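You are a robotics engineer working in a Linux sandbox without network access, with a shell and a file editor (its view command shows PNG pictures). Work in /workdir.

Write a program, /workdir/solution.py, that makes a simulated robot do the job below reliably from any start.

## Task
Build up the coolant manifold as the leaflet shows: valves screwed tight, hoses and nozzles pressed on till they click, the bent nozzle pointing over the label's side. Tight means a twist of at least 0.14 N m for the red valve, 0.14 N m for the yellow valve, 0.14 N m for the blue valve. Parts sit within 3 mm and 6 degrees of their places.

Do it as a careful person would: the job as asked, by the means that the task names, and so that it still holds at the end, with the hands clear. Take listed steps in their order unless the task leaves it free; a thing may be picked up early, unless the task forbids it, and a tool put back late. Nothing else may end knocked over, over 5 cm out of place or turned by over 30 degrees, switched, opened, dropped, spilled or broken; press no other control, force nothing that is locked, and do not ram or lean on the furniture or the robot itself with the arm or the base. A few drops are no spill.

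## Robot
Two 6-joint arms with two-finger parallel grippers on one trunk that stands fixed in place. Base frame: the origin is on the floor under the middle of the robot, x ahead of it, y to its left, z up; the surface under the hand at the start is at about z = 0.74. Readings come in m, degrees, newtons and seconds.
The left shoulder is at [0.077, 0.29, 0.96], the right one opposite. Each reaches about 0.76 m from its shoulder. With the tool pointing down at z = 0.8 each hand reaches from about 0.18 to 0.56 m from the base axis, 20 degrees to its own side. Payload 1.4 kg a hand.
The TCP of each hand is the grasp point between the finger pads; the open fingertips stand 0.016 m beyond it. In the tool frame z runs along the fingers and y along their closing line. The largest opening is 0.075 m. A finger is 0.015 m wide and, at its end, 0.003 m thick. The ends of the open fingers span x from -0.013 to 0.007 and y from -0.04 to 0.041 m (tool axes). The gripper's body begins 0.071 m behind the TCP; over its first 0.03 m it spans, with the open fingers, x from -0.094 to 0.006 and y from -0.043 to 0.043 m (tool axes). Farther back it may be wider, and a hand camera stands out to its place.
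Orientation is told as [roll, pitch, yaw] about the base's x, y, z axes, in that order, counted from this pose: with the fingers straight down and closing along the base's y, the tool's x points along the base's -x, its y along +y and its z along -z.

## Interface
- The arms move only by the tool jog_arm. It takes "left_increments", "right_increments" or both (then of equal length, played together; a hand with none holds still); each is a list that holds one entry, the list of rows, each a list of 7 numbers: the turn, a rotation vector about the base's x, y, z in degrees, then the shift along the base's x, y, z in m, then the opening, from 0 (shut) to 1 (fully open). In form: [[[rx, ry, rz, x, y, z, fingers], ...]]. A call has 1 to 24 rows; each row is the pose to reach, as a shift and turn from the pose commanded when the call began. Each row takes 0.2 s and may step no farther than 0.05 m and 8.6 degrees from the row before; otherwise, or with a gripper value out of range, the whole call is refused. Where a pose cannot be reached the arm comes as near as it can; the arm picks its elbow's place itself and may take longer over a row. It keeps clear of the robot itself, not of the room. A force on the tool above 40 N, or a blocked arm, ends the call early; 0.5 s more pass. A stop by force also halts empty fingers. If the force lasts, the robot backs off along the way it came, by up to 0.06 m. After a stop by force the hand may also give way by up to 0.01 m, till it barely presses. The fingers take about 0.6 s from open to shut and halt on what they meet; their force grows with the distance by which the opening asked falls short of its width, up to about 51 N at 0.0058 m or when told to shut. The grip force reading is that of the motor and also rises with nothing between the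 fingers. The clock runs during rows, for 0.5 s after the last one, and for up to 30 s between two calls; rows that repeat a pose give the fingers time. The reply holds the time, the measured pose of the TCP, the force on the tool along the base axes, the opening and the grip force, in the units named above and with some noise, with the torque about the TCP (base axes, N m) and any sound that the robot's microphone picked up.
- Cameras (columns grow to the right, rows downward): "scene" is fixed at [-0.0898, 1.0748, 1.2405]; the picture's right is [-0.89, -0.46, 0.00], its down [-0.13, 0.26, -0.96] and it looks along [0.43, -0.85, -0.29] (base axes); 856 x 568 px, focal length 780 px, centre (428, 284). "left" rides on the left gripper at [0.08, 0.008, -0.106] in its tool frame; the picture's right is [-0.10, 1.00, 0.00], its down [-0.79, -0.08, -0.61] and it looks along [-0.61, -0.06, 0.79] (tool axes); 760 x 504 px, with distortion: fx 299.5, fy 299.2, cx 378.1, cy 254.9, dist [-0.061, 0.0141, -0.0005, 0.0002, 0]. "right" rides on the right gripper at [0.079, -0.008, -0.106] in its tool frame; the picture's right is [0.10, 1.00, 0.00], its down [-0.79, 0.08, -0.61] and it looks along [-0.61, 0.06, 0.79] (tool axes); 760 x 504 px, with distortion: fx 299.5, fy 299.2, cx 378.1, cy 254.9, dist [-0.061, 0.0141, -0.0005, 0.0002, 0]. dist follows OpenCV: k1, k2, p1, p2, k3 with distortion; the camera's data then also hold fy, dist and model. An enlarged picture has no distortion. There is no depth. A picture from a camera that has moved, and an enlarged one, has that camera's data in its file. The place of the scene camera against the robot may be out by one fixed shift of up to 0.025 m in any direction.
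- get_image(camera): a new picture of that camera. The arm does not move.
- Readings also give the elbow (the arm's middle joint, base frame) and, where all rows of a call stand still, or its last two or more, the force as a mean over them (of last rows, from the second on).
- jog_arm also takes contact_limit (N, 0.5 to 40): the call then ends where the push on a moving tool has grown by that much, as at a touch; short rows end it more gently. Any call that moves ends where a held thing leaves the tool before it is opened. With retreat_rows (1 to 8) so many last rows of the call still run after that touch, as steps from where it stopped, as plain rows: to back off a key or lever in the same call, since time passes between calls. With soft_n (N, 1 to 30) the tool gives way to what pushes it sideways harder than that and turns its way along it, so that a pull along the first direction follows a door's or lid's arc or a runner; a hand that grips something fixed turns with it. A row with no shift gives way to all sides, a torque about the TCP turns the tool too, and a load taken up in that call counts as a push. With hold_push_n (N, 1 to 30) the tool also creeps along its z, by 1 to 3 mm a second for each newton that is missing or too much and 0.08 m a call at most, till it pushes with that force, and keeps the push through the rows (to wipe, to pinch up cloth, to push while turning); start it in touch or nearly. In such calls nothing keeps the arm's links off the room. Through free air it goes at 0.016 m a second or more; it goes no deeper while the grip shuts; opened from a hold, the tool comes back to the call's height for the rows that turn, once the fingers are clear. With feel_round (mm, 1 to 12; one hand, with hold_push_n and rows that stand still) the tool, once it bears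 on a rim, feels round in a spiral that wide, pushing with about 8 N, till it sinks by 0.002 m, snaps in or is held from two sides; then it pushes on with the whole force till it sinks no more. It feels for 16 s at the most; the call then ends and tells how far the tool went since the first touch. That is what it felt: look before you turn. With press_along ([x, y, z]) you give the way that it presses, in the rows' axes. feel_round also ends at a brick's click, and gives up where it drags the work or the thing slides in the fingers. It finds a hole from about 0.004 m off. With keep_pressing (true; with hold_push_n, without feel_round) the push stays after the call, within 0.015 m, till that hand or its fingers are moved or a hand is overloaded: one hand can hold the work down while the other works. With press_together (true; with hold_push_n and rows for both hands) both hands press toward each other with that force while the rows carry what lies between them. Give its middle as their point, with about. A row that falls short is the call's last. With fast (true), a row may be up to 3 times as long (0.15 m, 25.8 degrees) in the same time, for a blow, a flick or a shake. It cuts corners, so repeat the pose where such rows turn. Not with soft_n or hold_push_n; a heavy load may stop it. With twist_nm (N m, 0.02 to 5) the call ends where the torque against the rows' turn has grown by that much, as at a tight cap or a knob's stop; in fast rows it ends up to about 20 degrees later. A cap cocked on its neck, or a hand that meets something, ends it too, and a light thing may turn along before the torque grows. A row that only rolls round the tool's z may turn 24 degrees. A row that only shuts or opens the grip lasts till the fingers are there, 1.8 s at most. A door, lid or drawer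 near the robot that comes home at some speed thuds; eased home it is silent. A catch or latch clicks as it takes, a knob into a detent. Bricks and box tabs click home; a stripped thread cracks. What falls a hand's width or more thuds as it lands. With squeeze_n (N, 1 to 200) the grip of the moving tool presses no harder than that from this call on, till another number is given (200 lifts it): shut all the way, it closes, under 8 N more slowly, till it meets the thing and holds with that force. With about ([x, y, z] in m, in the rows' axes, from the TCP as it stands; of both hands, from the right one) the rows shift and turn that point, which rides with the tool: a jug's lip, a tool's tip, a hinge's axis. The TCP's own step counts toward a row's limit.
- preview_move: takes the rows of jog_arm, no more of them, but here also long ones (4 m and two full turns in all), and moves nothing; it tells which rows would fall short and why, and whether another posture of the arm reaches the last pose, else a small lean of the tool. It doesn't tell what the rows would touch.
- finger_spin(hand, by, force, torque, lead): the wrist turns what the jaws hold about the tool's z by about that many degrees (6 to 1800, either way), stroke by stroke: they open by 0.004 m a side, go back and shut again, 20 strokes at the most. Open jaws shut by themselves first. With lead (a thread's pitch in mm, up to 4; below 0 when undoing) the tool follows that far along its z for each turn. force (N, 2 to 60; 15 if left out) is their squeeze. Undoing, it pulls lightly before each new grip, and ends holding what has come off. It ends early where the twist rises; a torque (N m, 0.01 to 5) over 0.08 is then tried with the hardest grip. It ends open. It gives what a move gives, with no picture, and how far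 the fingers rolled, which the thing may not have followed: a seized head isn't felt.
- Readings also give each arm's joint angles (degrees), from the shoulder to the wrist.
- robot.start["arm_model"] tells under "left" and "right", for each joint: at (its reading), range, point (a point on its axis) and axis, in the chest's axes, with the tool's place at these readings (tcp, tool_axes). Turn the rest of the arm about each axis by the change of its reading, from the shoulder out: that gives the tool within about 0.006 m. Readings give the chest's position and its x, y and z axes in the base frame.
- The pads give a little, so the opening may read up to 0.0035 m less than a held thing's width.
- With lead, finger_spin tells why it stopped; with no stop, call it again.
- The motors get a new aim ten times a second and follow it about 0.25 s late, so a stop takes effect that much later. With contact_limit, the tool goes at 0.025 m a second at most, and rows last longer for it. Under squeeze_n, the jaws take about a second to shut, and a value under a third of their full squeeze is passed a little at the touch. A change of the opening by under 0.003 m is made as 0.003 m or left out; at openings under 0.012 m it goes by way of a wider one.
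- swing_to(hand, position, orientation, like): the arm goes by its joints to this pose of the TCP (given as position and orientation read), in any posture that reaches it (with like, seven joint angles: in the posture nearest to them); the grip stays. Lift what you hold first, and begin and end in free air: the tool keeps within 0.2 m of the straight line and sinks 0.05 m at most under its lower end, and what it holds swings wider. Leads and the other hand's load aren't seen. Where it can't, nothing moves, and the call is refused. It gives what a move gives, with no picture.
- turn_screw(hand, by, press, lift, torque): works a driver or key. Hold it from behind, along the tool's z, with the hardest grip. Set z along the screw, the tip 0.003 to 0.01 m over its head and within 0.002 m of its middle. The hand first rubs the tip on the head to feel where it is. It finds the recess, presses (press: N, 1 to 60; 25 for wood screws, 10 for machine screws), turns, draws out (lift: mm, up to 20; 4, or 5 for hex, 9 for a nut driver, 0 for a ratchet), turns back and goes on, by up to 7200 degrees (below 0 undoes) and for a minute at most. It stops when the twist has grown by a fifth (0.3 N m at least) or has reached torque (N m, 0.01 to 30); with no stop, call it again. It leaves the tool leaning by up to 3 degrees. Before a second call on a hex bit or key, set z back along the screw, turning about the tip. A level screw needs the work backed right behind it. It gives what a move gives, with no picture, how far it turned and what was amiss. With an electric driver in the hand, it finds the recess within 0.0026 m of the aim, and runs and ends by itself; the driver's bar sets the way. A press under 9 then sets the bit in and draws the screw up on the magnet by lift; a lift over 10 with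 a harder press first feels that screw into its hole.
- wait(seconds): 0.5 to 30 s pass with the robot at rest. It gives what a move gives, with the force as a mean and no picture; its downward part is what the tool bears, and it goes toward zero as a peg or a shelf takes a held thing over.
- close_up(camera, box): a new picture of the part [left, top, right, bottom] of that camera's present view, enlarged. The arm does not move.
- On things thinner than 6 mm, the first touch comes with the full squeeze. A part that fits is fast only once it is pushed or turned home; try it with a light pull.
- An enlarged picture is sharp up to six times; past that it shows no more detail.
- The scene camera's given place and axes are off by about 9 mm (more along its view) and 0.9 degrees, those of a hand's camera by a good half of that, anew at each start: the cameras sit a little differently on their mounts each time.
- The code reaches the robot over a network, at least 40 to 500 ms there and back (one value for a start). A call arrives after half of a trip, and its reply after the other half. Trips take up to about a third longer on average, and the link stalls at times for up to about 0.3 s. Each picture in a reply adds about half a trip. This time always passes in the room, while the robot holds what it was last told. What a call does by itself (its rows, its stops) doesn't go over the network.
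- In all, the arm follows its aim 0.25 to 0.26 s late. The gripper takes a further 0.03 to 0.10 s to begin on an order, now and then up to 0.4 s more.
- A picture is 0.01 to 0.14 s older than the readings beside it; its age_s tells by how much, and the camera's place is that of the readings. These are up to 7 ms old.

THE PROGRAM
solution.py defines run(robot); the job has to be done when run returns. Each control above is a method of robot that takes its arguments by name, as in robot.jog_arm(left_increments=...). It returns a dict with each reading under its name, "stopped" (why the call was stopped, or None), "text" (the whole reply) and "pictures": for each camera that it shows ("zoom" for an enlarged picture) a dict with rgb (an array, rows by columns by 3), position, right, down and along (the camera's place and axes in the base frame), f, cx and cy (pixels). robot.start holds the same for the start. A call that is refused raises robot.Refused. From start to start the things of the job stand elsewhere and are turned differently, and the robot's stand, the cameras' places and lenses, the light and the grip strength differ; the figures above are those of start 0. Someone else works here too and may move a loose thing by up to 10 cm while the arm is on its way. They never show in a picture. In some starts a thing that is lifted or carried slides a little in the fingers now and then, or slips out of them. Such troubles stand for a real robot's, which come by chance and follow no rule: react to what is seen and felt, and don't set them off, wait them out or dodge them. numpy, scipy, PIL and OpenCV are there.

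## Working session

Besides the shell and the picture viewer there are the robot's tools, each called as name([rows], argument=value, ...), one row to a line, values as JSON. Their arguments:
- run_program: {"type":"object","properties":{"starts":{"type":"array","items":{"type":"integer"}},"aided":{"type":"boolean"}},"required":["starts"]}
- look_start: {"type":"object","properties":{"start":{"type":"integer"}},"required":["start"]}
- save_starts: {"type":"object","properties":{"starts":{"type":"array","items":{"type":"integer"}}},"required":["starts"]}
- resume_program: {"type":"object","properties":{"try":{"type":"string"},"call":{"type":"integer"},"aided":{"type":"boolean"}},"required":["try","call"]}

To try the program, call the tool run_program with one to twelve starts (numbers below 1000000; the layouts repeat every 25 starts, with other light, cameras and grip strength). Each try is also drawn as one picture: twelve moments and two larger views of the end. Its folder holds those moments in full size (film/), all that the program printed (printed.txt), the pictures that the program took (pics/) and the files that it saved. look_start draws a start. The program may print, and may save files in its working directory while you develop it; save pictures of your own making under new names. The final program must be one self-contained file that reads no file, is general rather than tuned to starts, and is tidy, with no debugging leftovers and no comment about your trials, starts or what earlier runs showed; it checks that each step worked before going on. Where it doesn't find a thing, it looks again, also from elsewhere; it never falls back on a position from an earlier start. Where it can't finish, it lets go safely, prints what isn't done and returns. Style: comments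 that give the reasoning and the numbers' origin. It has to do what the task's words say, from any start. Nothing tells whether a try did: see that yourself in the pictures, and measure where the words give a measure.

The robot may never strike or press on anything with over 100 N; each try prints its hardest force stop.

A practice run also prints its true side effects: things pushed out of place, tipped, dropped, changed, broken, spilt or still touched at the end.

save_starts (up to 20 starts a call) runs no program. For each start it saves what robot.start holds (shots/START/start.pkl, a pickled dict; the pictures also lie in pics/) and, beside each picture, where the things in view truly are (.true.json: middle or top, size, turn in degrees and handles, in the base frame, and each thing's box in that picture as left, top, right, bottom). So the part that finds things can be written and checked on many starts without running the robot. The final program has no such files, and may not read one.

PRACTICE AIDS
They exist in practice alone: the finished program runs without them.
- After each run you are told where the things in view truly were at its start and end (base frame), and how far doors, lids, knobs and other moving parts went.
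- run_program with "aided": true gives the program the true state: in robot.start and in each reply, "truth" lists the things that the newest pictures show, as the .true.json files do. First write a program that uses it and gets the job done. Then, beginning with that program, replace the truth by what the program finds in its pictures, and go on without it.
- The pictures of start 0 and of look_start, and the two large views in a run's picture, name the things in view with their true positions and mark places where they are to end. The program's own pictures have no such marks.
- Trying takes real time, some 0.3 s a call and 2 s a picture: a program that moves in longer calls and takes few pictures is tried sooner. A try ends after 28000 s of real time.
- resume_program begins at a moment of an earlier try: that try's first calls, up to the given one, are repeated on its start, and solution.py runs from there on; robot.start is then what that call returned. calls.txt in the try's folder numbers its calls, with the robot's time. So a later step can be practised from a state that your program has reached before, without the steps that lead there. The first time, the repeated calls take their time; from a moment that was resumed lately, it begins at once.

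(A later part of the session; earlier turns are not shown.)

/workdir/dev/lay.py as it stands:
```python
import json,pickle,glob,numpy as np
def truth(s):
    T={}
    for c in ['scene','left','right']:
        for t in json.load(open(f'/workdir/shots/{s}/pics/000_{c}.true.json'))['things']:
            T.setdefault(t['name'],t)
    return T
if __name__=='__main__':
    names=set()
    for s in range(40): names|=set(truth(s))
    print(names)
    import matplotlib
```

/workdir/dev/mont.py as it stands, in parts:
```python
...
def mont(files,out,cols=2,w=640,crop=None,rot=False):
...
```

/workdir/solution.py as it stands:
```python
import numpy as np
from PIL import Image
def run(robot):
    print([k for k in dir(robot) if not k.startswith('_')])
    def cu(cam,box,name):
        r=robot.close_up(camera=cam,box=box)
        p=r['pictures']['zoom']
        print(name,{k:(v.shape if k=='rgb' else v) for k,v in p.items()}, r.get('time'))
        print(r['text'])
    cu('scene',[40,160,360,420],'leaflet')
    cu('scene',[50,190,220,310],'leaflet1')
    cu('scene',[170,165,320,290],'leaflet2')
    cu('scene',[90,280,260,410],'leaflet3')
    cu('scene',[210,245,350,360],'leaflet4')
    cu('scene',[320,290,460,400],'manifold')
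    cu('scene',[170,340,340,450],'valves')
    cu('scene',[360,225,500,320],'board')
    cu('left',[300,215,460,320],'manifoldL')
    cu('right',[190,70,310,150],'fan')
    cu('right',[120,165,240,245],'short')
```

View /tmp/m1.png

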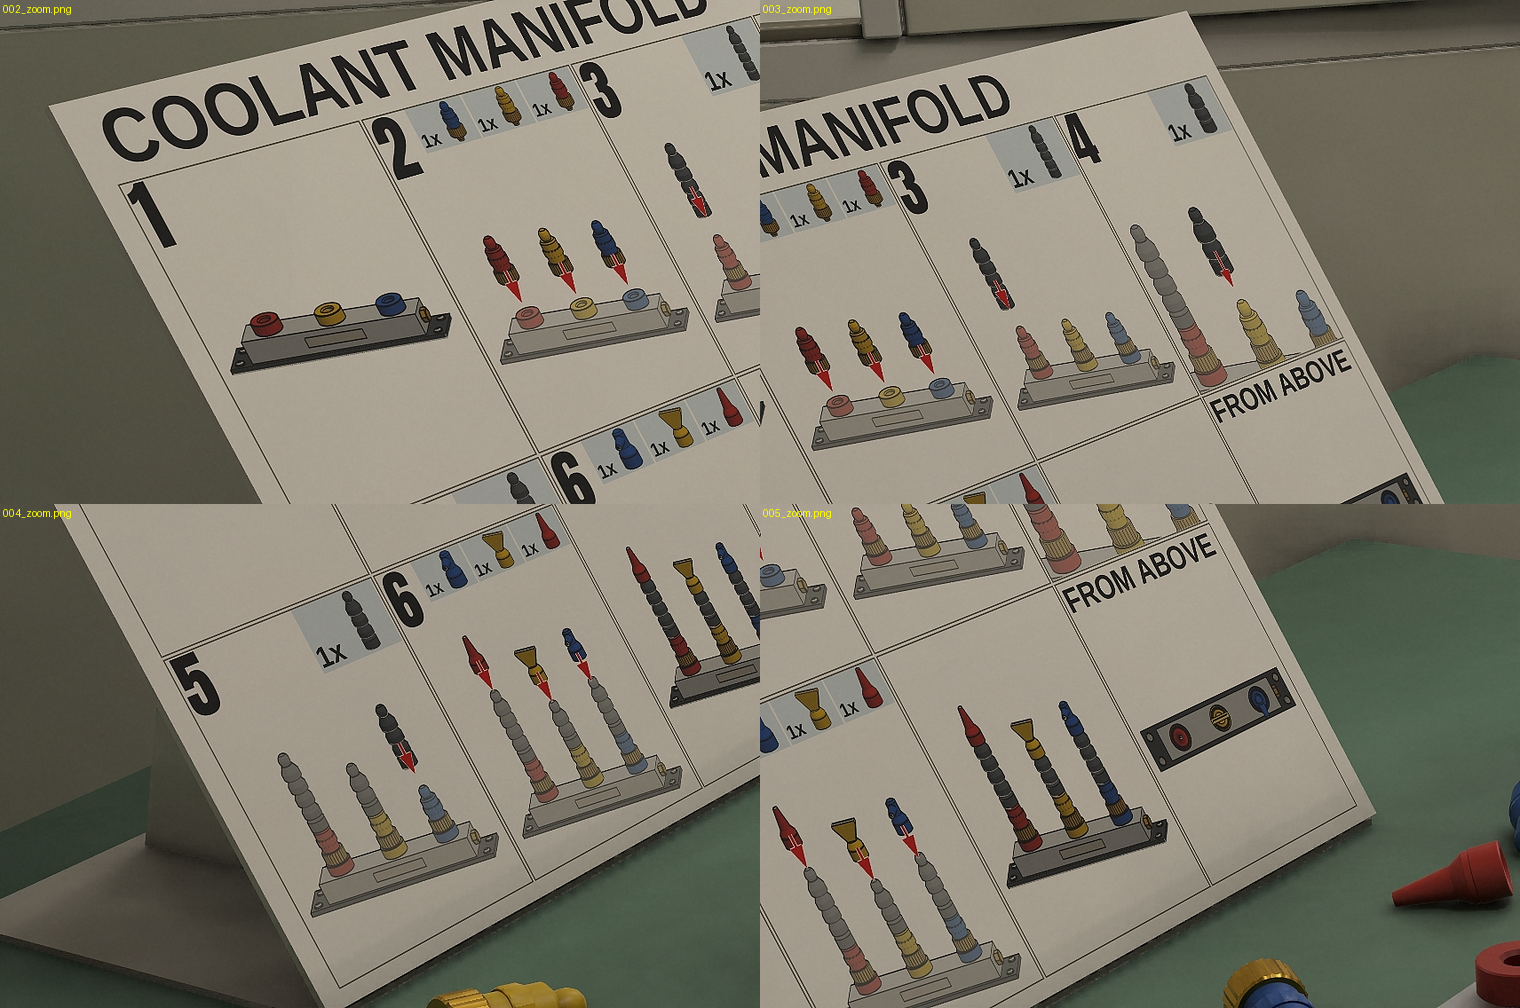

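View /tmp/m.png

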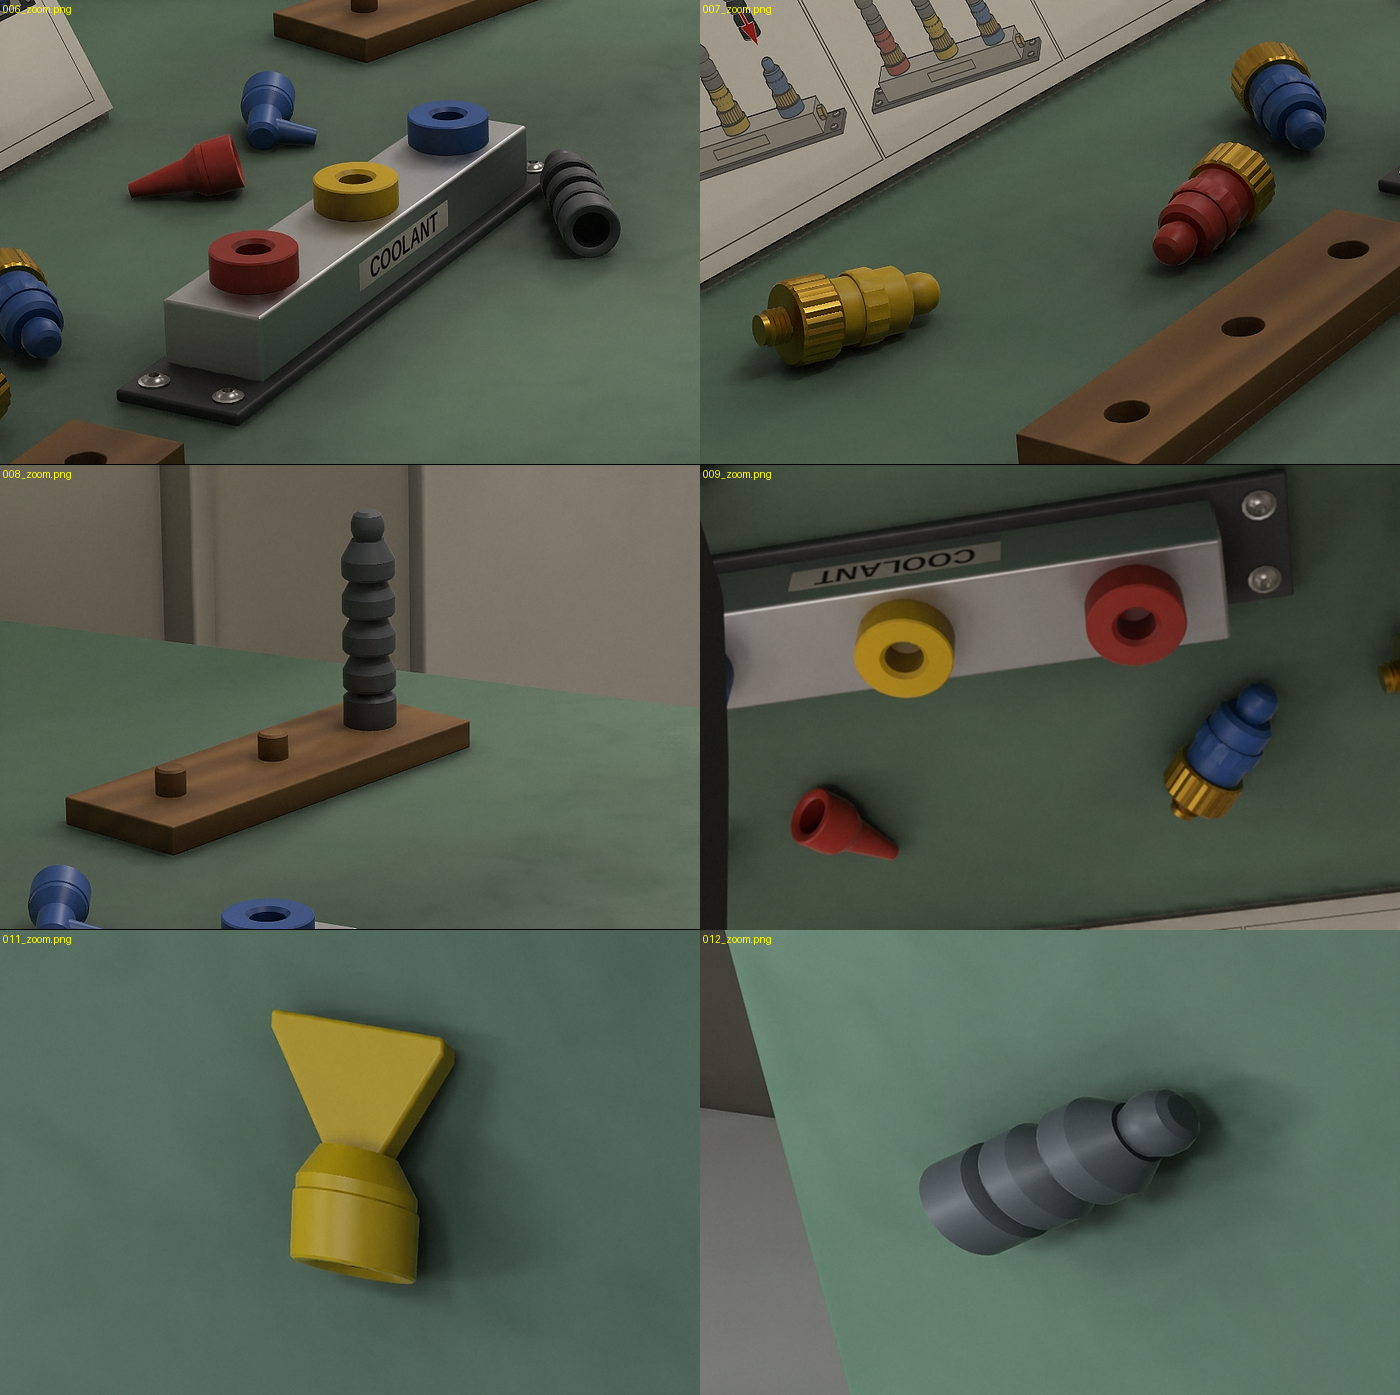

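```bash
cd /workdir; cat > dev/top.py <<'EOF'
import sys; sys.path.insert(0,'/workdir/dev')
from lay import *
import cv2
from PIL import Image, ImageDraw
def proj(p,P):
    R=np.array([p['right'],p['down'],p['along']]); q=(P-np.array(p['position']))@R.T
    x=q[...,0]/q[...,2]; y=q[...,1]/q[...,2]
    if 'dist' in p:
        k1,k2,p1,p2,k3=p['dist']; r2=x*x+y*y; s=1+k1*r2+k2*r2*r2
        x,y=x*s+2*p1*x*y+p2*(r2+2*x*x), y*s+p1*(r2+2*y*y)+2*p2*x*y
    return np.stack([p['f']*x+p['cx'],p.get('fy',p['f'])*y+p['cy']],-1)
def top(p,z=0.76,res=0.002):
    X,Y=np.meshgrid(np.arange(0.9,0.1,-res),np.arange(0.65,-0.65,-res),indexing='ij')
    uv=proj(p,np.stack([X,Y,X*0+z],-1)).astype(np.float32)
    return cv2.remap(p['rgb'],uv[...,0],uv[...,1],cv2.INTER_LINEAR)
if __name__=='__main__':
  from mont import mont
  ims=[]
  for s in range(25):
    d=pickle.load(open(f'/workdir/shots/{s}/start.pkl','rb'))
    im=d['pictures']['scene']['rgb']; T=truth(s)
    B=np.array([t['box'] for t in json.load(open(f'/workdir/shots/{s}/pics/000_scene.true.json'))['things']])
    cx=(B[:,0].min()+B[:,2].max())/2; cy=(B[:,1].min()+B[:,3].max())/2-30; w=max((B[:,2].max()-B[:,0].min())/2+20,100)
    I=Image.fromarray(im).crop((cx-w,cy-w*0.6,cx+w,cy+w*0.6)).resize((480,288)); ImageDraw.Draw(I).text((3,3),str(s),fill=(255,255,0))
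    ims.append(np.array(I))
  mont(ims[2:14],'/tmp/m.png',3,480); mont(ims[14:],'/tmp/m1.png',3,480)
EOF
python3 dev/top.py
```

```text
Traceback (most recent call last):
  File "/workdir/dev/top.py", line 22, in <module>
    B=np.array([t['box'] for t in json.load(open(f'/workdir/shots/{s}/pics/000_scene.true.json'))['things']])
                ~^^^^^^^
KeyError: 'box'
```

View /tmp/m.png

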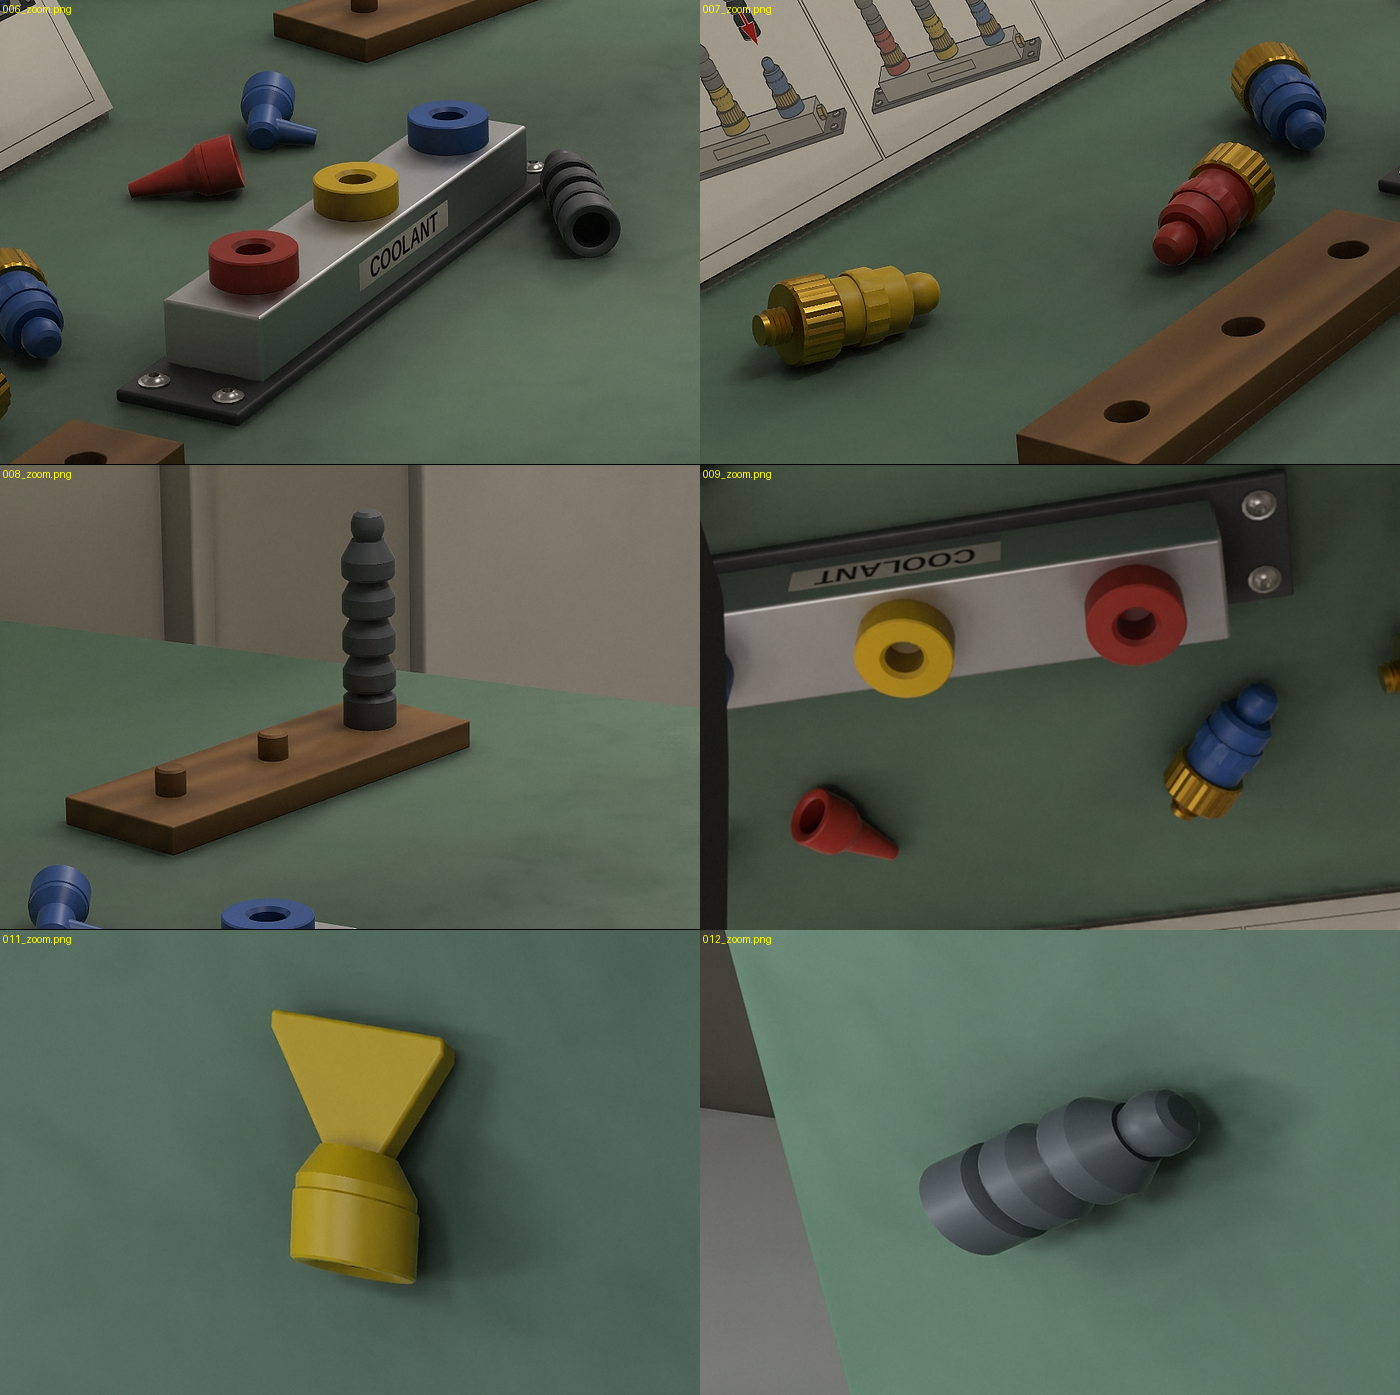

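View /tmp/m1.png

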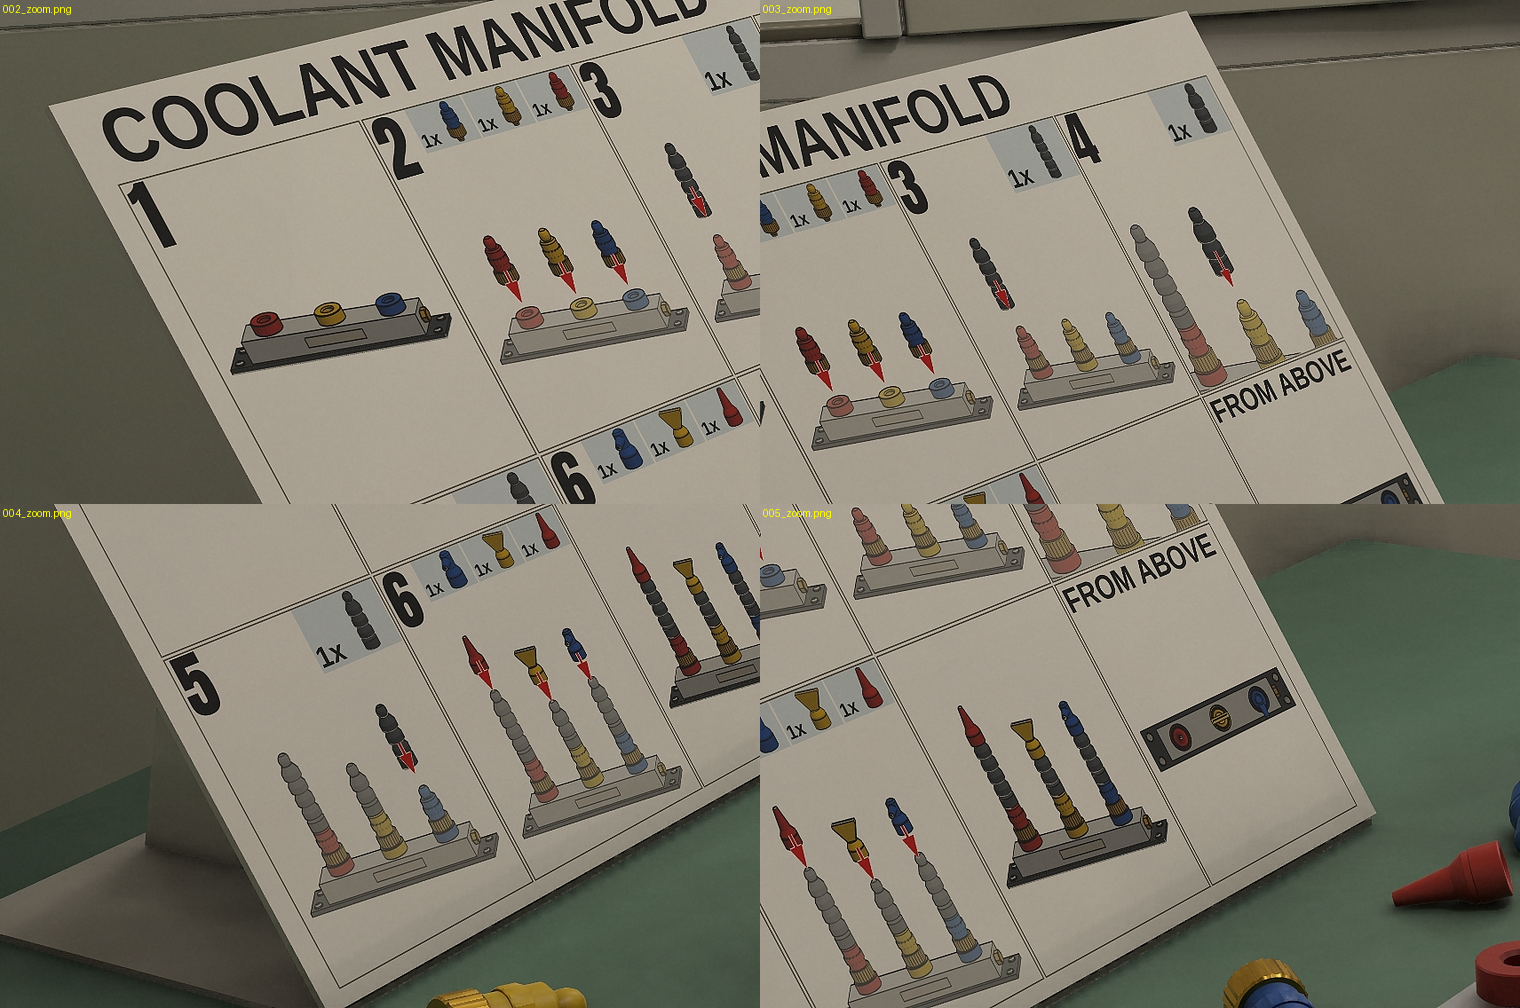

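```bash
cd /workdir; rm -f /tmp/m.png /tmp/m1.png; sed -i "s/\['things'\]\])/['things'] if 'box' in t and ('valve' in t['name'] or 'hose' in t['name'] or 'nozzle' in t['name'])])/; s/mont(ims\[2:14\].*/mont(ims[2:14],'\/tmp\/m.png',3,480)/" dev/top.py; python3 dev/top.py; python3 - <<'EOF'
import sys; sys.path.insert(0,'/workdir/dev')
from lay import *
for s in range(25):
    T=truth(s)
    print(s,' | '.join('%s %.2f,%.2f y%d'%(n[:5],T[n]['centre'][0],T[n]['centre'][1],T[n].get('yaw',0)) for n in ['valve block','hose board','leaflet','scrap tray','cone head','rusty bearing'] if n in T))
for s in range(40):
    T=truth(s)
    if 'leaflet' in T: print(T['leaflet']); break
EOF
```

```text
0 valve 0.47,0.33 y-90 | hose  0.60,-0.24 y-105
1 valve 0.52,0.18 y-90 | hose  0.59,-0.36 y-97 | scrap 0.51,0.41 y-90 | cone  0.49,0.57 y-90 | rusty 0.59,0.58 y-90
2 valve 0.52,0.28 y-90 | hose  0.62,-0.29 y-63 | leafl 0.72,0.23 y-84
3 valve 0.47,0.33 y-90 | hose  0.57,-0.21 y-65 | leafl 0.73,0.15 y-85 | scrap 0.46,0.56 y-90
4 valve 0.52,0.18 y-90
5 valve 0.47,0.18 y-90
6 valve 0.47,0.28 y-90 | hose  0.53,-0.22 y-95 | scrap 0.46,0.51 y-90
7 valve 0.47,0.23 y-90 | hose  0.63,-0.28 y-103 | scrap 0.46,0.46 y-90
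8 valve 0.47,0.23 y-90
9 valve 0.52,0.23 y-90 | hose  0.56,-0.34 y-114 | scrap 0.51,0.46 y-90 | cone  0.49,0.62 y-90 | rusty 0.59,0.63 y-90
10 valve 0.47,0.23 y-90 | hose  0.56,-0.34 y-83 | scrap 0.46,0.46 y-90
11 valve 0.47,0.13 y-90 | hose  0.53,-0.45 y-58 | scrap 0.46,0.36 y-90
12 valve 0.47,0.23 y-90 | hose  0.58,-0.30 y-90 | scrap 0.46,0.46 y-90 | cone  0.44,0.62 y-90 | rusty 0.54,0.63 y-90
13 valve 0.47,0.18 y-90 | hose  0.58,-0.35 y-83
14 valve 0.47,0.23 y-90 | hose  0.56,-0.24 y-87 | scrap 0.46,0.46 y-90 | cone  0.44,0.62 y-90 | rusty 0.54,0.63 y-90
15 valve 0.47,0.23 y-90 | hose  0.60,-0.28 y-84 | scrap 0.46,0.46 y-90
16 valve 0.52,0.23 y-90 | hose  0.56,-0.34 y-63 | scrap 0.51,0.46 y-90 | cone  0.49,0.62 y-90 | rusty 0.59,0.63 y-90
17 valve 0.47,0.13 y-90 | hose  0.56,-0.39 y-76 | scrap 0.46,0.36 y-90
18 valve 0.56,0.32 y-96 | hose  0.59,-0.20 y-94
19 valve 0.53,0.20 y-101 | hose  0.58,-0.32 y-99
20 valve 0.47,0.33 y-90
21 valve 0.47,0.23 y-90 | hose  0.56,-0.34 y-92 | scrap 0.46,0.46 y-90
22 valve 0.47,0.33 y-90 | hose  0.62,-0.23 y-55
23 valve 0.47,0.43 y-90 | leafl 0.69,0.38 y-100
24 valve 0.47,0.28 y-90 | hose  0.57,-0.21 y-93 | leafl 0.74,0.11 y-95
{'name': 'leaflet', 'centre': [0.721, 0.229, 0.873], 'size': [0.42, 0.193, 0.265], 'yaw': -84.0, 'tilt': 0, 'foot_top_z': [0.74, 1.005], 'box': [367, 87, 597, 314]}
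```

View /tmp/m.png

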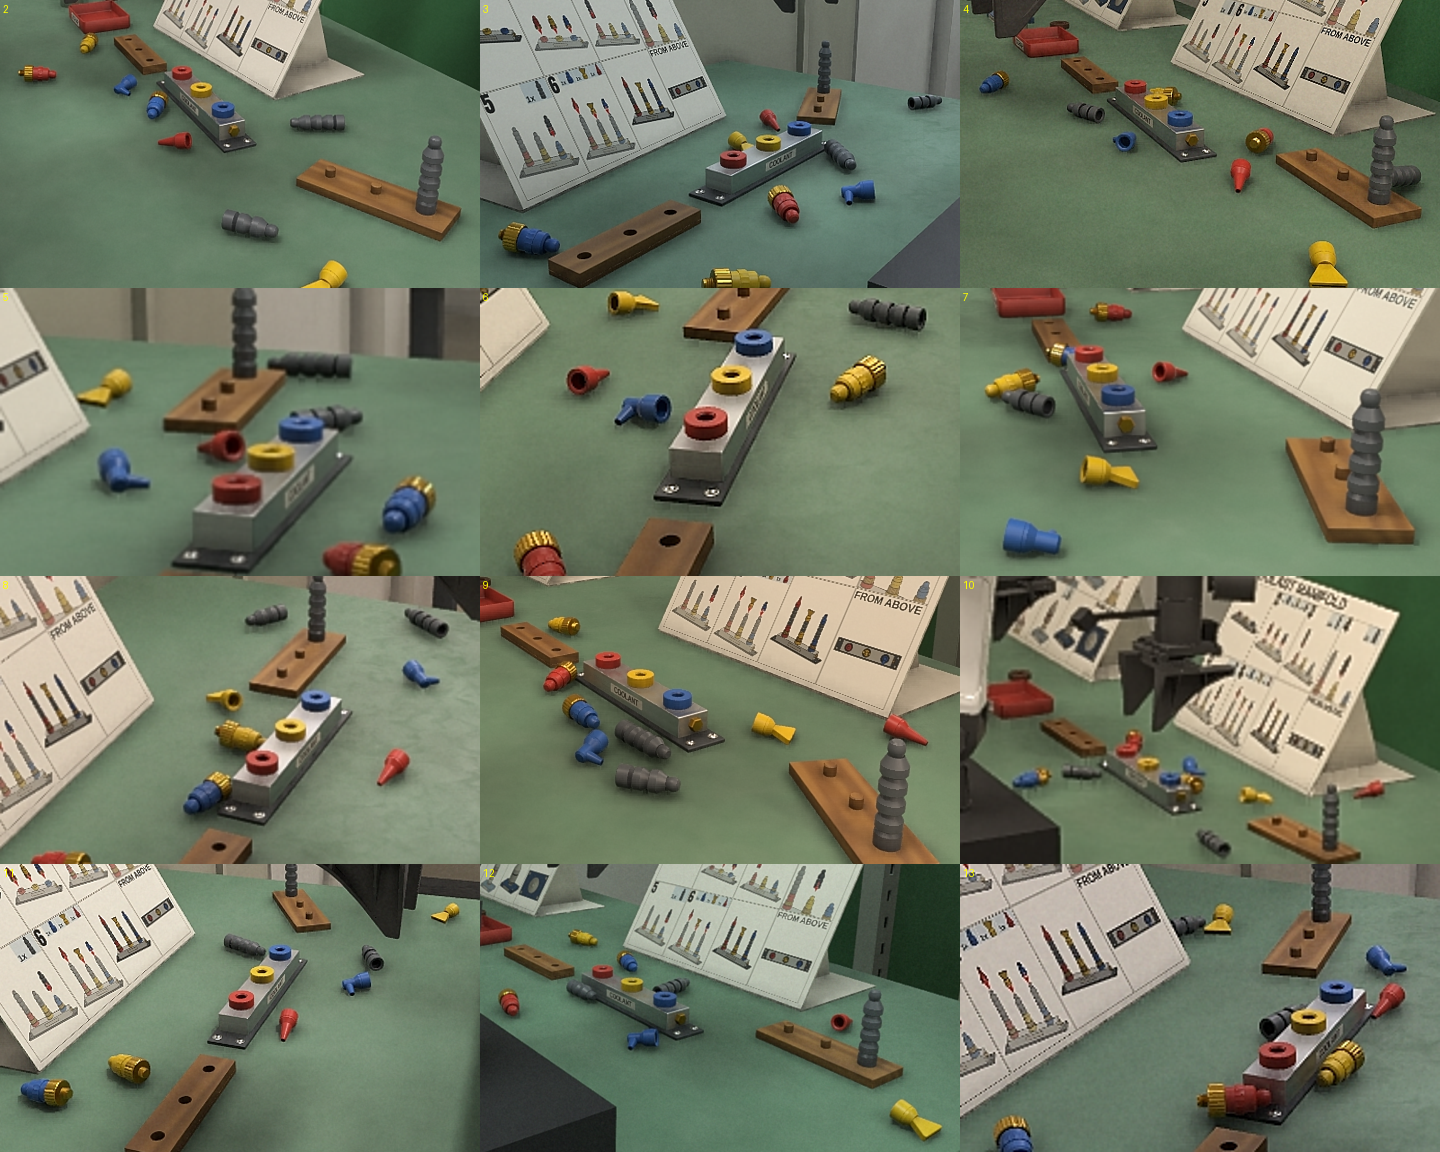

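```bash
cd /workdir; python3 - <<'EOF'
import pickle,numpy as np
out=[]
for s in range(40):
    d=pickle.load(open(f'shots/{s}/start.pkl','rb'))
    for h in ['left','right']:
        m=d['arm_model'][h]; P=np.array(m['point']); A=np.array(m['axis']); T=np.array(m['tool_axes']); tcp=np.array(m['tcp']); q=np.array(m['at'])
        # J5/J6 crossing
        a5,a6=A[5],A[6]; M=np.stack([a5,-a6],1); t=np.linalg.lstsq(M,P[6]-P[5],rcond=None)[0]; W=P[5]+t[0]*a5
        p=d['pictures'][h]; c=np.array(d['chest position'])
        Rc=np.array([p['right'],p['down'],p['along']])
        out.append(np.r_[P[0],np.linalg.norm(P[3]-P[1]),np.linalg.norm(P[4]-P[3]),np.linalg.norm(W-P[4]),T@(W-tcp),c,T@(np.array(p['position'])-c-tcp),p['f'],p['cx'],p['cy'],(T@Rc[2])])
        if s<3: print(h,q,A[0],np.round(T@a6,3),p['dist'])
o=np.array(out); np.set_printoptions(precision=4,suppress=True,linewidth=200)
for k in (0,1): print(o[k::2].mean(0)); print(o[k::2].std(0))
EOF
```

```text
left [29.22 12.27  0.   83.42 83.54 89.69 28.4 ] [ 0.  0. -1.] [-0.  0. -1.] [-0.061   0.0141 -0.0005  0.0002  0.    ]
right [34.75 21.13  0.   80.7  76.77 89.29 33.75] [0. 0. 1.] [-0. -0.  1.] [-0.061   0.0141 -0.0005  0.0002  0.    ]
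left [-17.44   7.5    0.   100.41  74.16  91.18 -16.65] [ 0.  0. -1.] [ 0. -0. -1.] [-0.061   0.0141 -0.0005  0.0002  0.    ]
right [  3.3   -3.12   0.   104.05  78.32  90.03   2.89] [0. 0. 1.] [-0.  0.  1.] [-0.061   0.0141 -0.0005  0.0002  0.    ]
left [28.27 11.2   0.   94.97 73.22 89.14 27.99] [ 0.  0. -1.] [-0. -0. -1.] [-0.061   0.0141 -0.0005  0.0002  0.    ]
right [29.59 12.95  0.   83.72 82.74 89.2  28.51] [0. 0. 1.] [-0. -0.  1.] [-0.061   0.0141 -0.0005  0.0002  0.    ]
[  0.06     0.3     -0.0409   0.264    0.2522   0.074   -0.044    0.      -0.1663   0.      -0.       0.96     0.0793   0.0081  -0.1062 299.5    378.1    254.9     -0.609   -0.0597   0.7909]
[0.     0.     0.     0.     0.     0.     0.     0.     0.     0.0001 0.0001 0.0001 0.0011 0.0012 0.0008 0.     0.     0.     0.0008 0.0009 0.0006]
[  0.06    -0.3     -0.0409   0.264    0.2522   0.074   -0.044    0.      -0.1663   0.      -0.       0.96     0.0797  -0.008   -0.1059 299.5    378.1    254.9     -0.609    0.0597   0.7909]
[0.     0.     0.     0.     0.     0.     0.     0.     0.     0.0001 0.0001 0.0001 0.0005 0.0006 0.0001 0.     0.     0.     0.0008 0.0008 0.0006]
```

```bash
cd /workdir; cat > dev/kin.py <<'EOF'
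import numpy as np, cv2, pickle, time
from scipy.spatial.transform import Rotation

UP = np.array([0.0, 0.0, 1.0])
TABLE = 0.74
SIDE = {'left': 1.0, 'right': -1.0}
DOWN = np.diag([-1.0, 1.0, -1.0])

def unit(v):
    v = np.asarray(v, float)
    return v / np.linalg.norm(v, axis=-1, keepdims=True)

def rot(vector_deg):
    return Rotation.from_rotvec(vector_deg, degrees=True).as_matrix()

def rotvec(R):
    return Rotation.from_matrix(R).as_rotvec(degrees=True)

def pose(R=None, p=None):
    R = np.eye(3) if R is None else np.asarray(R)
    p = np.zeros(3) if p is None else np.asarray(p)
    T = np.zeros(np.broadcast_shapes(R.shape[:-2], p.shape[:-1]) + (4, 4))
    T[..., :3, :3], T[..., :3, 3], T[..., 3, 3] = R, p, 1.0
    return T

inv = np.linalg.inv

def apply(T, P):
    return np.asarray(P) @ np.swapaxes(T[..., :3, :3], -1, -2) + (T[..., None, :3, 3] if T.ndim > 2 else T[:3, 3])

def shifted(T, d):
    T = T.copy(); T[..., :3, 3] += d
    return T

UPPER, FORE, FORE_BEND, WRIST = 0.264, 0.2522, 13.76, 0.074
WRIST_IN_TOOL = np.array([-0.044, 0.0, -0.1663])
LIMITS = np.array([[-148, 148], [-88, 118], [13.76, 175], [-88, 88], [-88, 88], [-118, 118]], float)

def fk(hand, q):
    q = np.asarray(q, float)
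    a = np.radians(q)
    zero = np.zeros(q.shape[:-1])
    er = np.stack([np.cos(a[..., 0]), np.sin(a[..., 0]), zero], -1)
    et = np.cross(UP, er)
    def ray(t): return np.sin(t)[..., None] * er + np.cos(t)[..., None] * UP
    pitch = a[..., 1] + a[..., 2] + a[..., 3]
    shoulder = np.array([0.06, 0.3 * SIDE[hand], 0.96]) + 0.02 * er
    elbow = shoulder + UPPER * ray(a[..., 1])
    wrist = elbow + FORE * ray(a[..., 1] + a[..., 2] - np.radians(FORE_BEND))
    R = np.stack([ray(pitch + np.pi / 2), et, ray(pitch)], -1)
    R = R @ Rotation.from_euler('XZ', a[..., 4:6].reshape(-1, 2)).as_matrix().reshape(R.shape)
    return pose(R, wrist + WRIST * ray(pitch) - R @ WRIST_IN_TOOL), elbow, wrist

def ik(hand, T):
    R = T[..., :3, :3]
    w = T[..., :3, 3] + R @ WRIST_IN_TOOL - [0.06, 0.3 * SIDE[hand], 0.96]
    q1 = np.arctan2(w[..., 1], w[..., 0])
    er = np.stack([np.cos(q1), np.sin(q1), 0 * q1], -1)
    z = R[..., :, 2]
    q5 = np.arcsin(np.clip(-(z * np.cross(UP, er)).sum(-1), -1, 1))
    pitch = np.arctan2((z * er).sum(-1), z[..., 2]) % (2 * np.pi)
    n5 = np.cos(pitch)[..., None] * er - np.sin(pitch)[..., None] * UP
    q6 = np.arctan2(-(R[..., :, 1] * n5).sum(-1), (R[..., :, 0] * n5).sum(-1))
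    r = np.hypot(w[..., 0], w[..., 1]) - 0.02 - WRIST * np.sin(pitch)
    h = w[..., 2] - WRIST * np.cos(pitch)
    span = np.hypot(r, h)
    bend = np.arccos(np.clip((span ** 2 - UPPER ** 2 - FORE ** 2) / (2 * UPPER * FORE), -1, 1))
    q2 = np.arctan2(r, h) - np.arctan2(FORE * np.sin(bend), UPPER + FORE * np.cos(bend))
    q3 = bend + np.radians(FORE_BEND)
    q = np.degrees(np.stack([q1, q2, q3, pitch - q2 - q3, q5, q6], -1))
    room = np.minimum(q - LIMITS[:, 0], LIMITS[:, 1] - q)
    room[..., 2] = np.minimum(LIMITS[2, 1] - q[..., 2], (UPPER + FORE - span) * 500)
    return q, room.min(-1)

def read_pose(reply, hand):
    R = Rotation.from_euler('xyz', reply[hand + '_orientation'], degrees=True).as_matrix() @ DOWN
    return pose(R, reply[hand + '_position'])

def read_joints(reply, hand):
    a = np.array(reply[hand + '_joint angles'], float)
    s = -SIDE[hand]
    return np.array([s * a[0], a[1], a[3], a[4], s * (a[5] - 90), s * a[6]])

def tool_pose(p, heading=0.0, lean=0.0, side=0.0):
    return pose(rot([0, 0, heading]) @ rot([side, 0, 0]) @ rot([0, -lean, 0]) @ DOWN, p)
EOF
cat > dev/exp_base.py <<'EOF'
class Arm:
    def __init__(s, robot, hand):
        s.robot, s.hand = robot, hand
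        s.r = robot.start; s.open = s.r[hand+'_finger_gap']/0.075
    @property
    def T(s): return read_pose(s.r, s.hand)
    def jog(s, poses, opening=None, **kw):
        T0 = s.T
        if opening is not None: s.open = opening
        rows = [[*map(float,rotvec(T[:3,:3]@T0[:3,:3].T)), *map(float,T[:3,3]-T0[:3,3]), float(min(1,s.open))] for T in poses]
        s.r = s.robot.jog_arm(**{s.hand+'_increments':[rows]}, **kw)
        return s.r
    def line(s, T1, step=0.04, ang=8, **kw):
        T0 = s.T; rv = rotvec(T1[:3,:3]@T0[:3,:3].T); d = T1[:3,3]-T0[:3,3]
        n = int(max(1,np.ceil(np.linalg.norm(d)/step),np.ceil(np.linalg.norm(rv)/ang)))
        return s.jog([pose(rot(rv*k/n)@T0[:3,:3], T0[:3,3]+d*k/n) for k in range(1,n+1)], **kw)
    def joint(s, T1, **kw):
        while True:
            q0 = ik(s.hand,s.T)[0]; q1,m = ik(s.hand,T1)
            assert m>-1,(q1,m)
            for n in range(1,200):
                P = fk(s.hand, q0+np.linspace(0,1,n+1)[:,None]*(q1-q0))[0]
                if np.linalg.norm(np.diff(P[:,:3,3],axis=0),axis=1).max()<0.04 and np.linalg.norm(rotvec(P[1:,:3,:3]@np.swapaxes(P[:-1,:3,:3],1,2)),axis=1).max()<8: break
            r=s.jog(P[1:25],**kw)
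            if n<=24 or r['stopped']: return r
    def err(s,T1):
        return np.round((s.T[:3,3]-T1[:3,3])*1000,1), np.round(rotvec(s.T[:3,:3]@T1[:3,:3].T),1)
def dump(name,obj):
    pickle.dump(obj,open(name+'.pkl','wb'))
EOF
cat > dev/e1.py <<'EOF'
def run(robot):
    L=Arm(robot,'left'); R=Arm(robot,'right'); log=[]
    t=time.time()
    r=R.joint(tool_pose([0.28,-0.35,1.0])); print(r['text']); print(r.keys(), list(r.get('pictures',{})), time.time()-t)
    for p,h,l,sd in [([0.42,0.1,0.92],-20,0,0),([0.45,0.1,0.88],0,0,0),([0.42,0.1,0.88],0,-20,0),([0.46,0.1,0.88],-45,0,0),([0.44,0.1,0.88],45,0,0),([0.48,0.1,0.88],0,30,0),([0.48,0.1,0.88],0,60,0),([0.48,0.1,0.88],-45,60,0),([0.45,0.1,0.88],0,0,30),([0.42,0.1,0.92],-20,0,0)]:
        T=tool_pose(p,h,l,sd); q,m=ik('left',T)
        if m<0: print('skip',q,m); continue
        t=time.time(); r=L.joint(T); print(p,h,l,np.round(q),L.err(T),r['time'],r['left_force'],r['left_torque'],r['stopped'],round(time.time()-t,2))
        for k in range(2):
            r=L.line(T); print('    ',L.err(T),r['left_force'],np.round(read_joints(r,'left')-ik('left',L.T)[0],2))
        t=time.time(); g=robot.get_image(camera='left'); t1=time.time()-t
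        log.append((r,g))
    print(t1,g.keys(),g['text'])
    dump('log',log)
EOF
cat dev/kin.py dev/exp_base.py dev/e1.py > solution.py; cd dev; python3 - <<'EOF'
from kin import *
for s in range(3):
    d=pickle.load(open(f'../shots/{s}/start.pkl','rb'))
    for h in SIDE:
        q=read_joints(d,h); T=read_pose(d,h); print(np.round(ik(h,T)[0]-q,2), np.round((fk(h,q)[0]-T)[:3,3],4))
EOF
```

```text
[-0.03  0.03 -0.07  0.12 -0.01 -0.02] [ 0.0002 -0.     -0.0002]
[-0.05 -0.01  0.06 -0.09 -0.02  0.05] [-0.0003  0.0001  0.0002]
[ 0.09 -0.01  0.01 -0.04  0.06  0.08] [-0.     -0.0003  0.    ]
[ 0.05 -0.09  0.11 -0.02  0.04  0.05] [ 0.0004 -0.0001  0.0001]
[-0.01  0.09 -0.18  0.13 -0.06 -0.01] [-0.0003 -0.     -0.0003]
[-0.01  0.09 -0.02  0.06 -0.03 -0.  ] [0.0001 0.     0.0003]
```

run_program(starts=[0])

```text
start 0: the program ran to its end; ended at 46 s after 33 calls; force stops 0; side effects: none; picture: runs/005_start0/film.png
truly, at the start (base frame, m): red valve middle [0.535, 0.257, 0.753], turned -179.0 degrees; long jointed hose middle [0.586, -0.301, 0.798], turned -105.0 degrees; jet nozzle middle [0.587, 0.022, 0.748], turned -7.0 degrees; yellow valve middle [0.597, 0.369, 0.753], turned -52.0 degrees; short jointed hose middle [0.407, -0.34, 0.751], turned -60.0 degrees; fan nozzle middle [0.288, -0.251, 0.749], turned -90.0 degrees; blue valve middle [0.565, 0.169, 0.753], turned 63.0 degrees; medium jointed hose middle [0.43, -0.017, 0.751], turned -55.0 degrees; bent nozzle middle [0.586, -0.052, 0.749], turned 165.0 degrees; valve block middle [0.47, 0.33, 0.748], turned -90.0 degrees; hose board middle [0.602, -0.243, 0.751], turned -105.0 degrees
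truly, at the end (base frame, m): red valve middle [0.535, 0.257, 0.753], turned -179.0 degrees; long jointed hose middle [0.586, -0.301, 0.798], turned -105.0 degrees; jet nozzle middle [0.587, 0.022, 0.748], turned -7.0 degrees; yellow valve middle [0.597, 0.369, 0.753], turned -52.0 degrees; short jointed hose middle [0.407, -0.34, 0.751], turned -60.0 degrees; fan nozzle middle [0.288, -0.251, 0.749], turned -90.0 degrees; blue valve middle [0.565, 0.169, 0.753], turned 63.0 degrees; medium jointed hose middle [0.43, -0.017, 0.751], turned -55.0 degrees; bent nozzle middle [0.586, -0.052, 0.749], turned 165.0 degrees; valve block middle [0.47, 0.33, 0.748], turned -90.0 degrees; leaflet middle [0.76, 0.168, 0.873], turned -91.0 degrees; hose board middle [0.602, -0.243, 0.751], turned -105.0 degrees
 55.  46.  79.  -0.  17.] (array([ 2.4, -2.4, -1.7]), array([-0.9, -1.4,  2.5])) 14.2 [-4.5, 2.3, -1.1] [-0.02, -0.01, 0.02] None 1.23
     (array([ 2.5,  0.3, -0.1]), array([-0.3, -0.3, -1.2])) [-2.1, 0.8, -0.6] [-0.01 -0.02 -0.01  0.01 -0.02 -0.01]
     (array([0.1, 1.2, 0.4]), array([ 0.3,  0.1, -1.6])) [-2.6, 0.9, 0.2] [-0.03  0.07 -0.   -0.02 -0.01 -0.03]
[0.44, 0.1, 0.88] 45 0 [-22.  42.  71.  68.  -0. -67.] (array([ -7.4,   5. , -19.9]), array([ 0.8,  3.7, -2.3])) 20.6 [2.7, -0.4, -0.4] [0.08, 0.02, -0.05] None 2.41
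     (array([ 0. , -0.8, -0.3]), array([-0.5,  0.3,  1.3])) [0.8, -0.2, 0.8] [-0.04 -0.03  0.09 -0.08  0.01 -0.04]
     (array([ 0.3, -1.6,  0. ]), array([-0.4,  0.1,  1.5])) [2.4, -1.3, -0.3] [ 0.09  0.05  0.05 -0.06  0.05  0.09]
[0.48, 0.1, 0.88] 0 30 [-28.  30.  92.  31. -14. -25.] (array([-0.7, -1.9, -1. ]), array([-2.7,  2.5, -0.1])) 26.1 [2.9, -1.9, 0.1] [-0.04, 0.05, 0.0] None 2.4
     (array([ 0.8, -2. , -0.5]), array([ 0.1, -0.3, -1.4])) [2.9, -1.7, 0.3] [ 0.01  0.05 -0.14  0.11 -0.   -0.01]
     (array([2.4, 0.6, 0.8]), array([ 0.8, -1. , -0.9])) [2.3, -2.0, -0.5] [ 0.01 -0.03  0.04 -0.08  0.06  0.01]
[0.48, 0.1, 0.88] 0 60 [-34.  19. 125. -20. -29. -19.] (array([ 0.8,  0.2, -0.8]), array([-0.1,  0.4,  0.3])) 31.2 [1.5, -0.5, -0.4] [0.0, 0.03, 0.0] None 1.11
     (array([0.9, 0.8, 0.1]), array([-0.2, -0.2,  0.2])) [1.8, -1.1, -0.4] [ 0.01  0.03  0.04 -0.03 -0.08 -0.  ]
     (array([1. , 0.5, 0.7]), array([-0.1, -0.4,  0. ])) [1.9, -0.6, -0.1] [-0.04 -0.02 -0.05  0.04 -0.04  0.01]
[0.48, 0.1, 0.88] -45 60 [-19.  18. 128. -23.  22.  14.] (array([ 1.6,  4.9, -0.5]), array([-0.3,  1.1,  3.6])) 36.4 [2.1, -2.1, 0.9] [0.0, 0.03, 0.03] None 2.13
     (array([-3.1, -3.5,  2.2]), array([-0.6, -0.2, -1.7])) [1.0, -1.3, -0.6] [ 0.01  0.01 -0.04  0.07  0.01  0.02]
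     (array([-3.4, -3.8,  2.4]), array([-0.5, -0.4, -2.3])) [1.2, -0.6, 0.5] [-0.05  0.01 -0.03  0.04 -0.05 -0.06]
skip [-33.12120718  75.50093276  13.76       108.24804735 -24.75621629
 -36.99250512] -20.24804734623639
[0.42, 0.1, 0.92] -20 0 [-28.  44.  57.  79.  -0.  -8.] (array([ 7.5, -1.9, 15.8]), array([-1.8, -3.2, -1.7])) 42.4 [-2.4, 1.6, -0.6] [-0.03, -0.01, -0.02] None 2.44
     (array([-1.4,  2.7, -2. ]), array([0.8, 0.9, 0.2])) [-1.7, 1.6, -1.1] [-0.07  0.03 -0.1   0.12 -0.06 -0.07]
     (array([-1.6,  2.4, -1.3]), array([0.7, 0.9, 0.5])) [0.0, -0.3, -0.2] [-0.05  0.15 -0.16  0.17 -0.07 -0.05]
1.174626111984253 dict_keys(['stopped', 'text', 'taken', 'pictures']) taken
```

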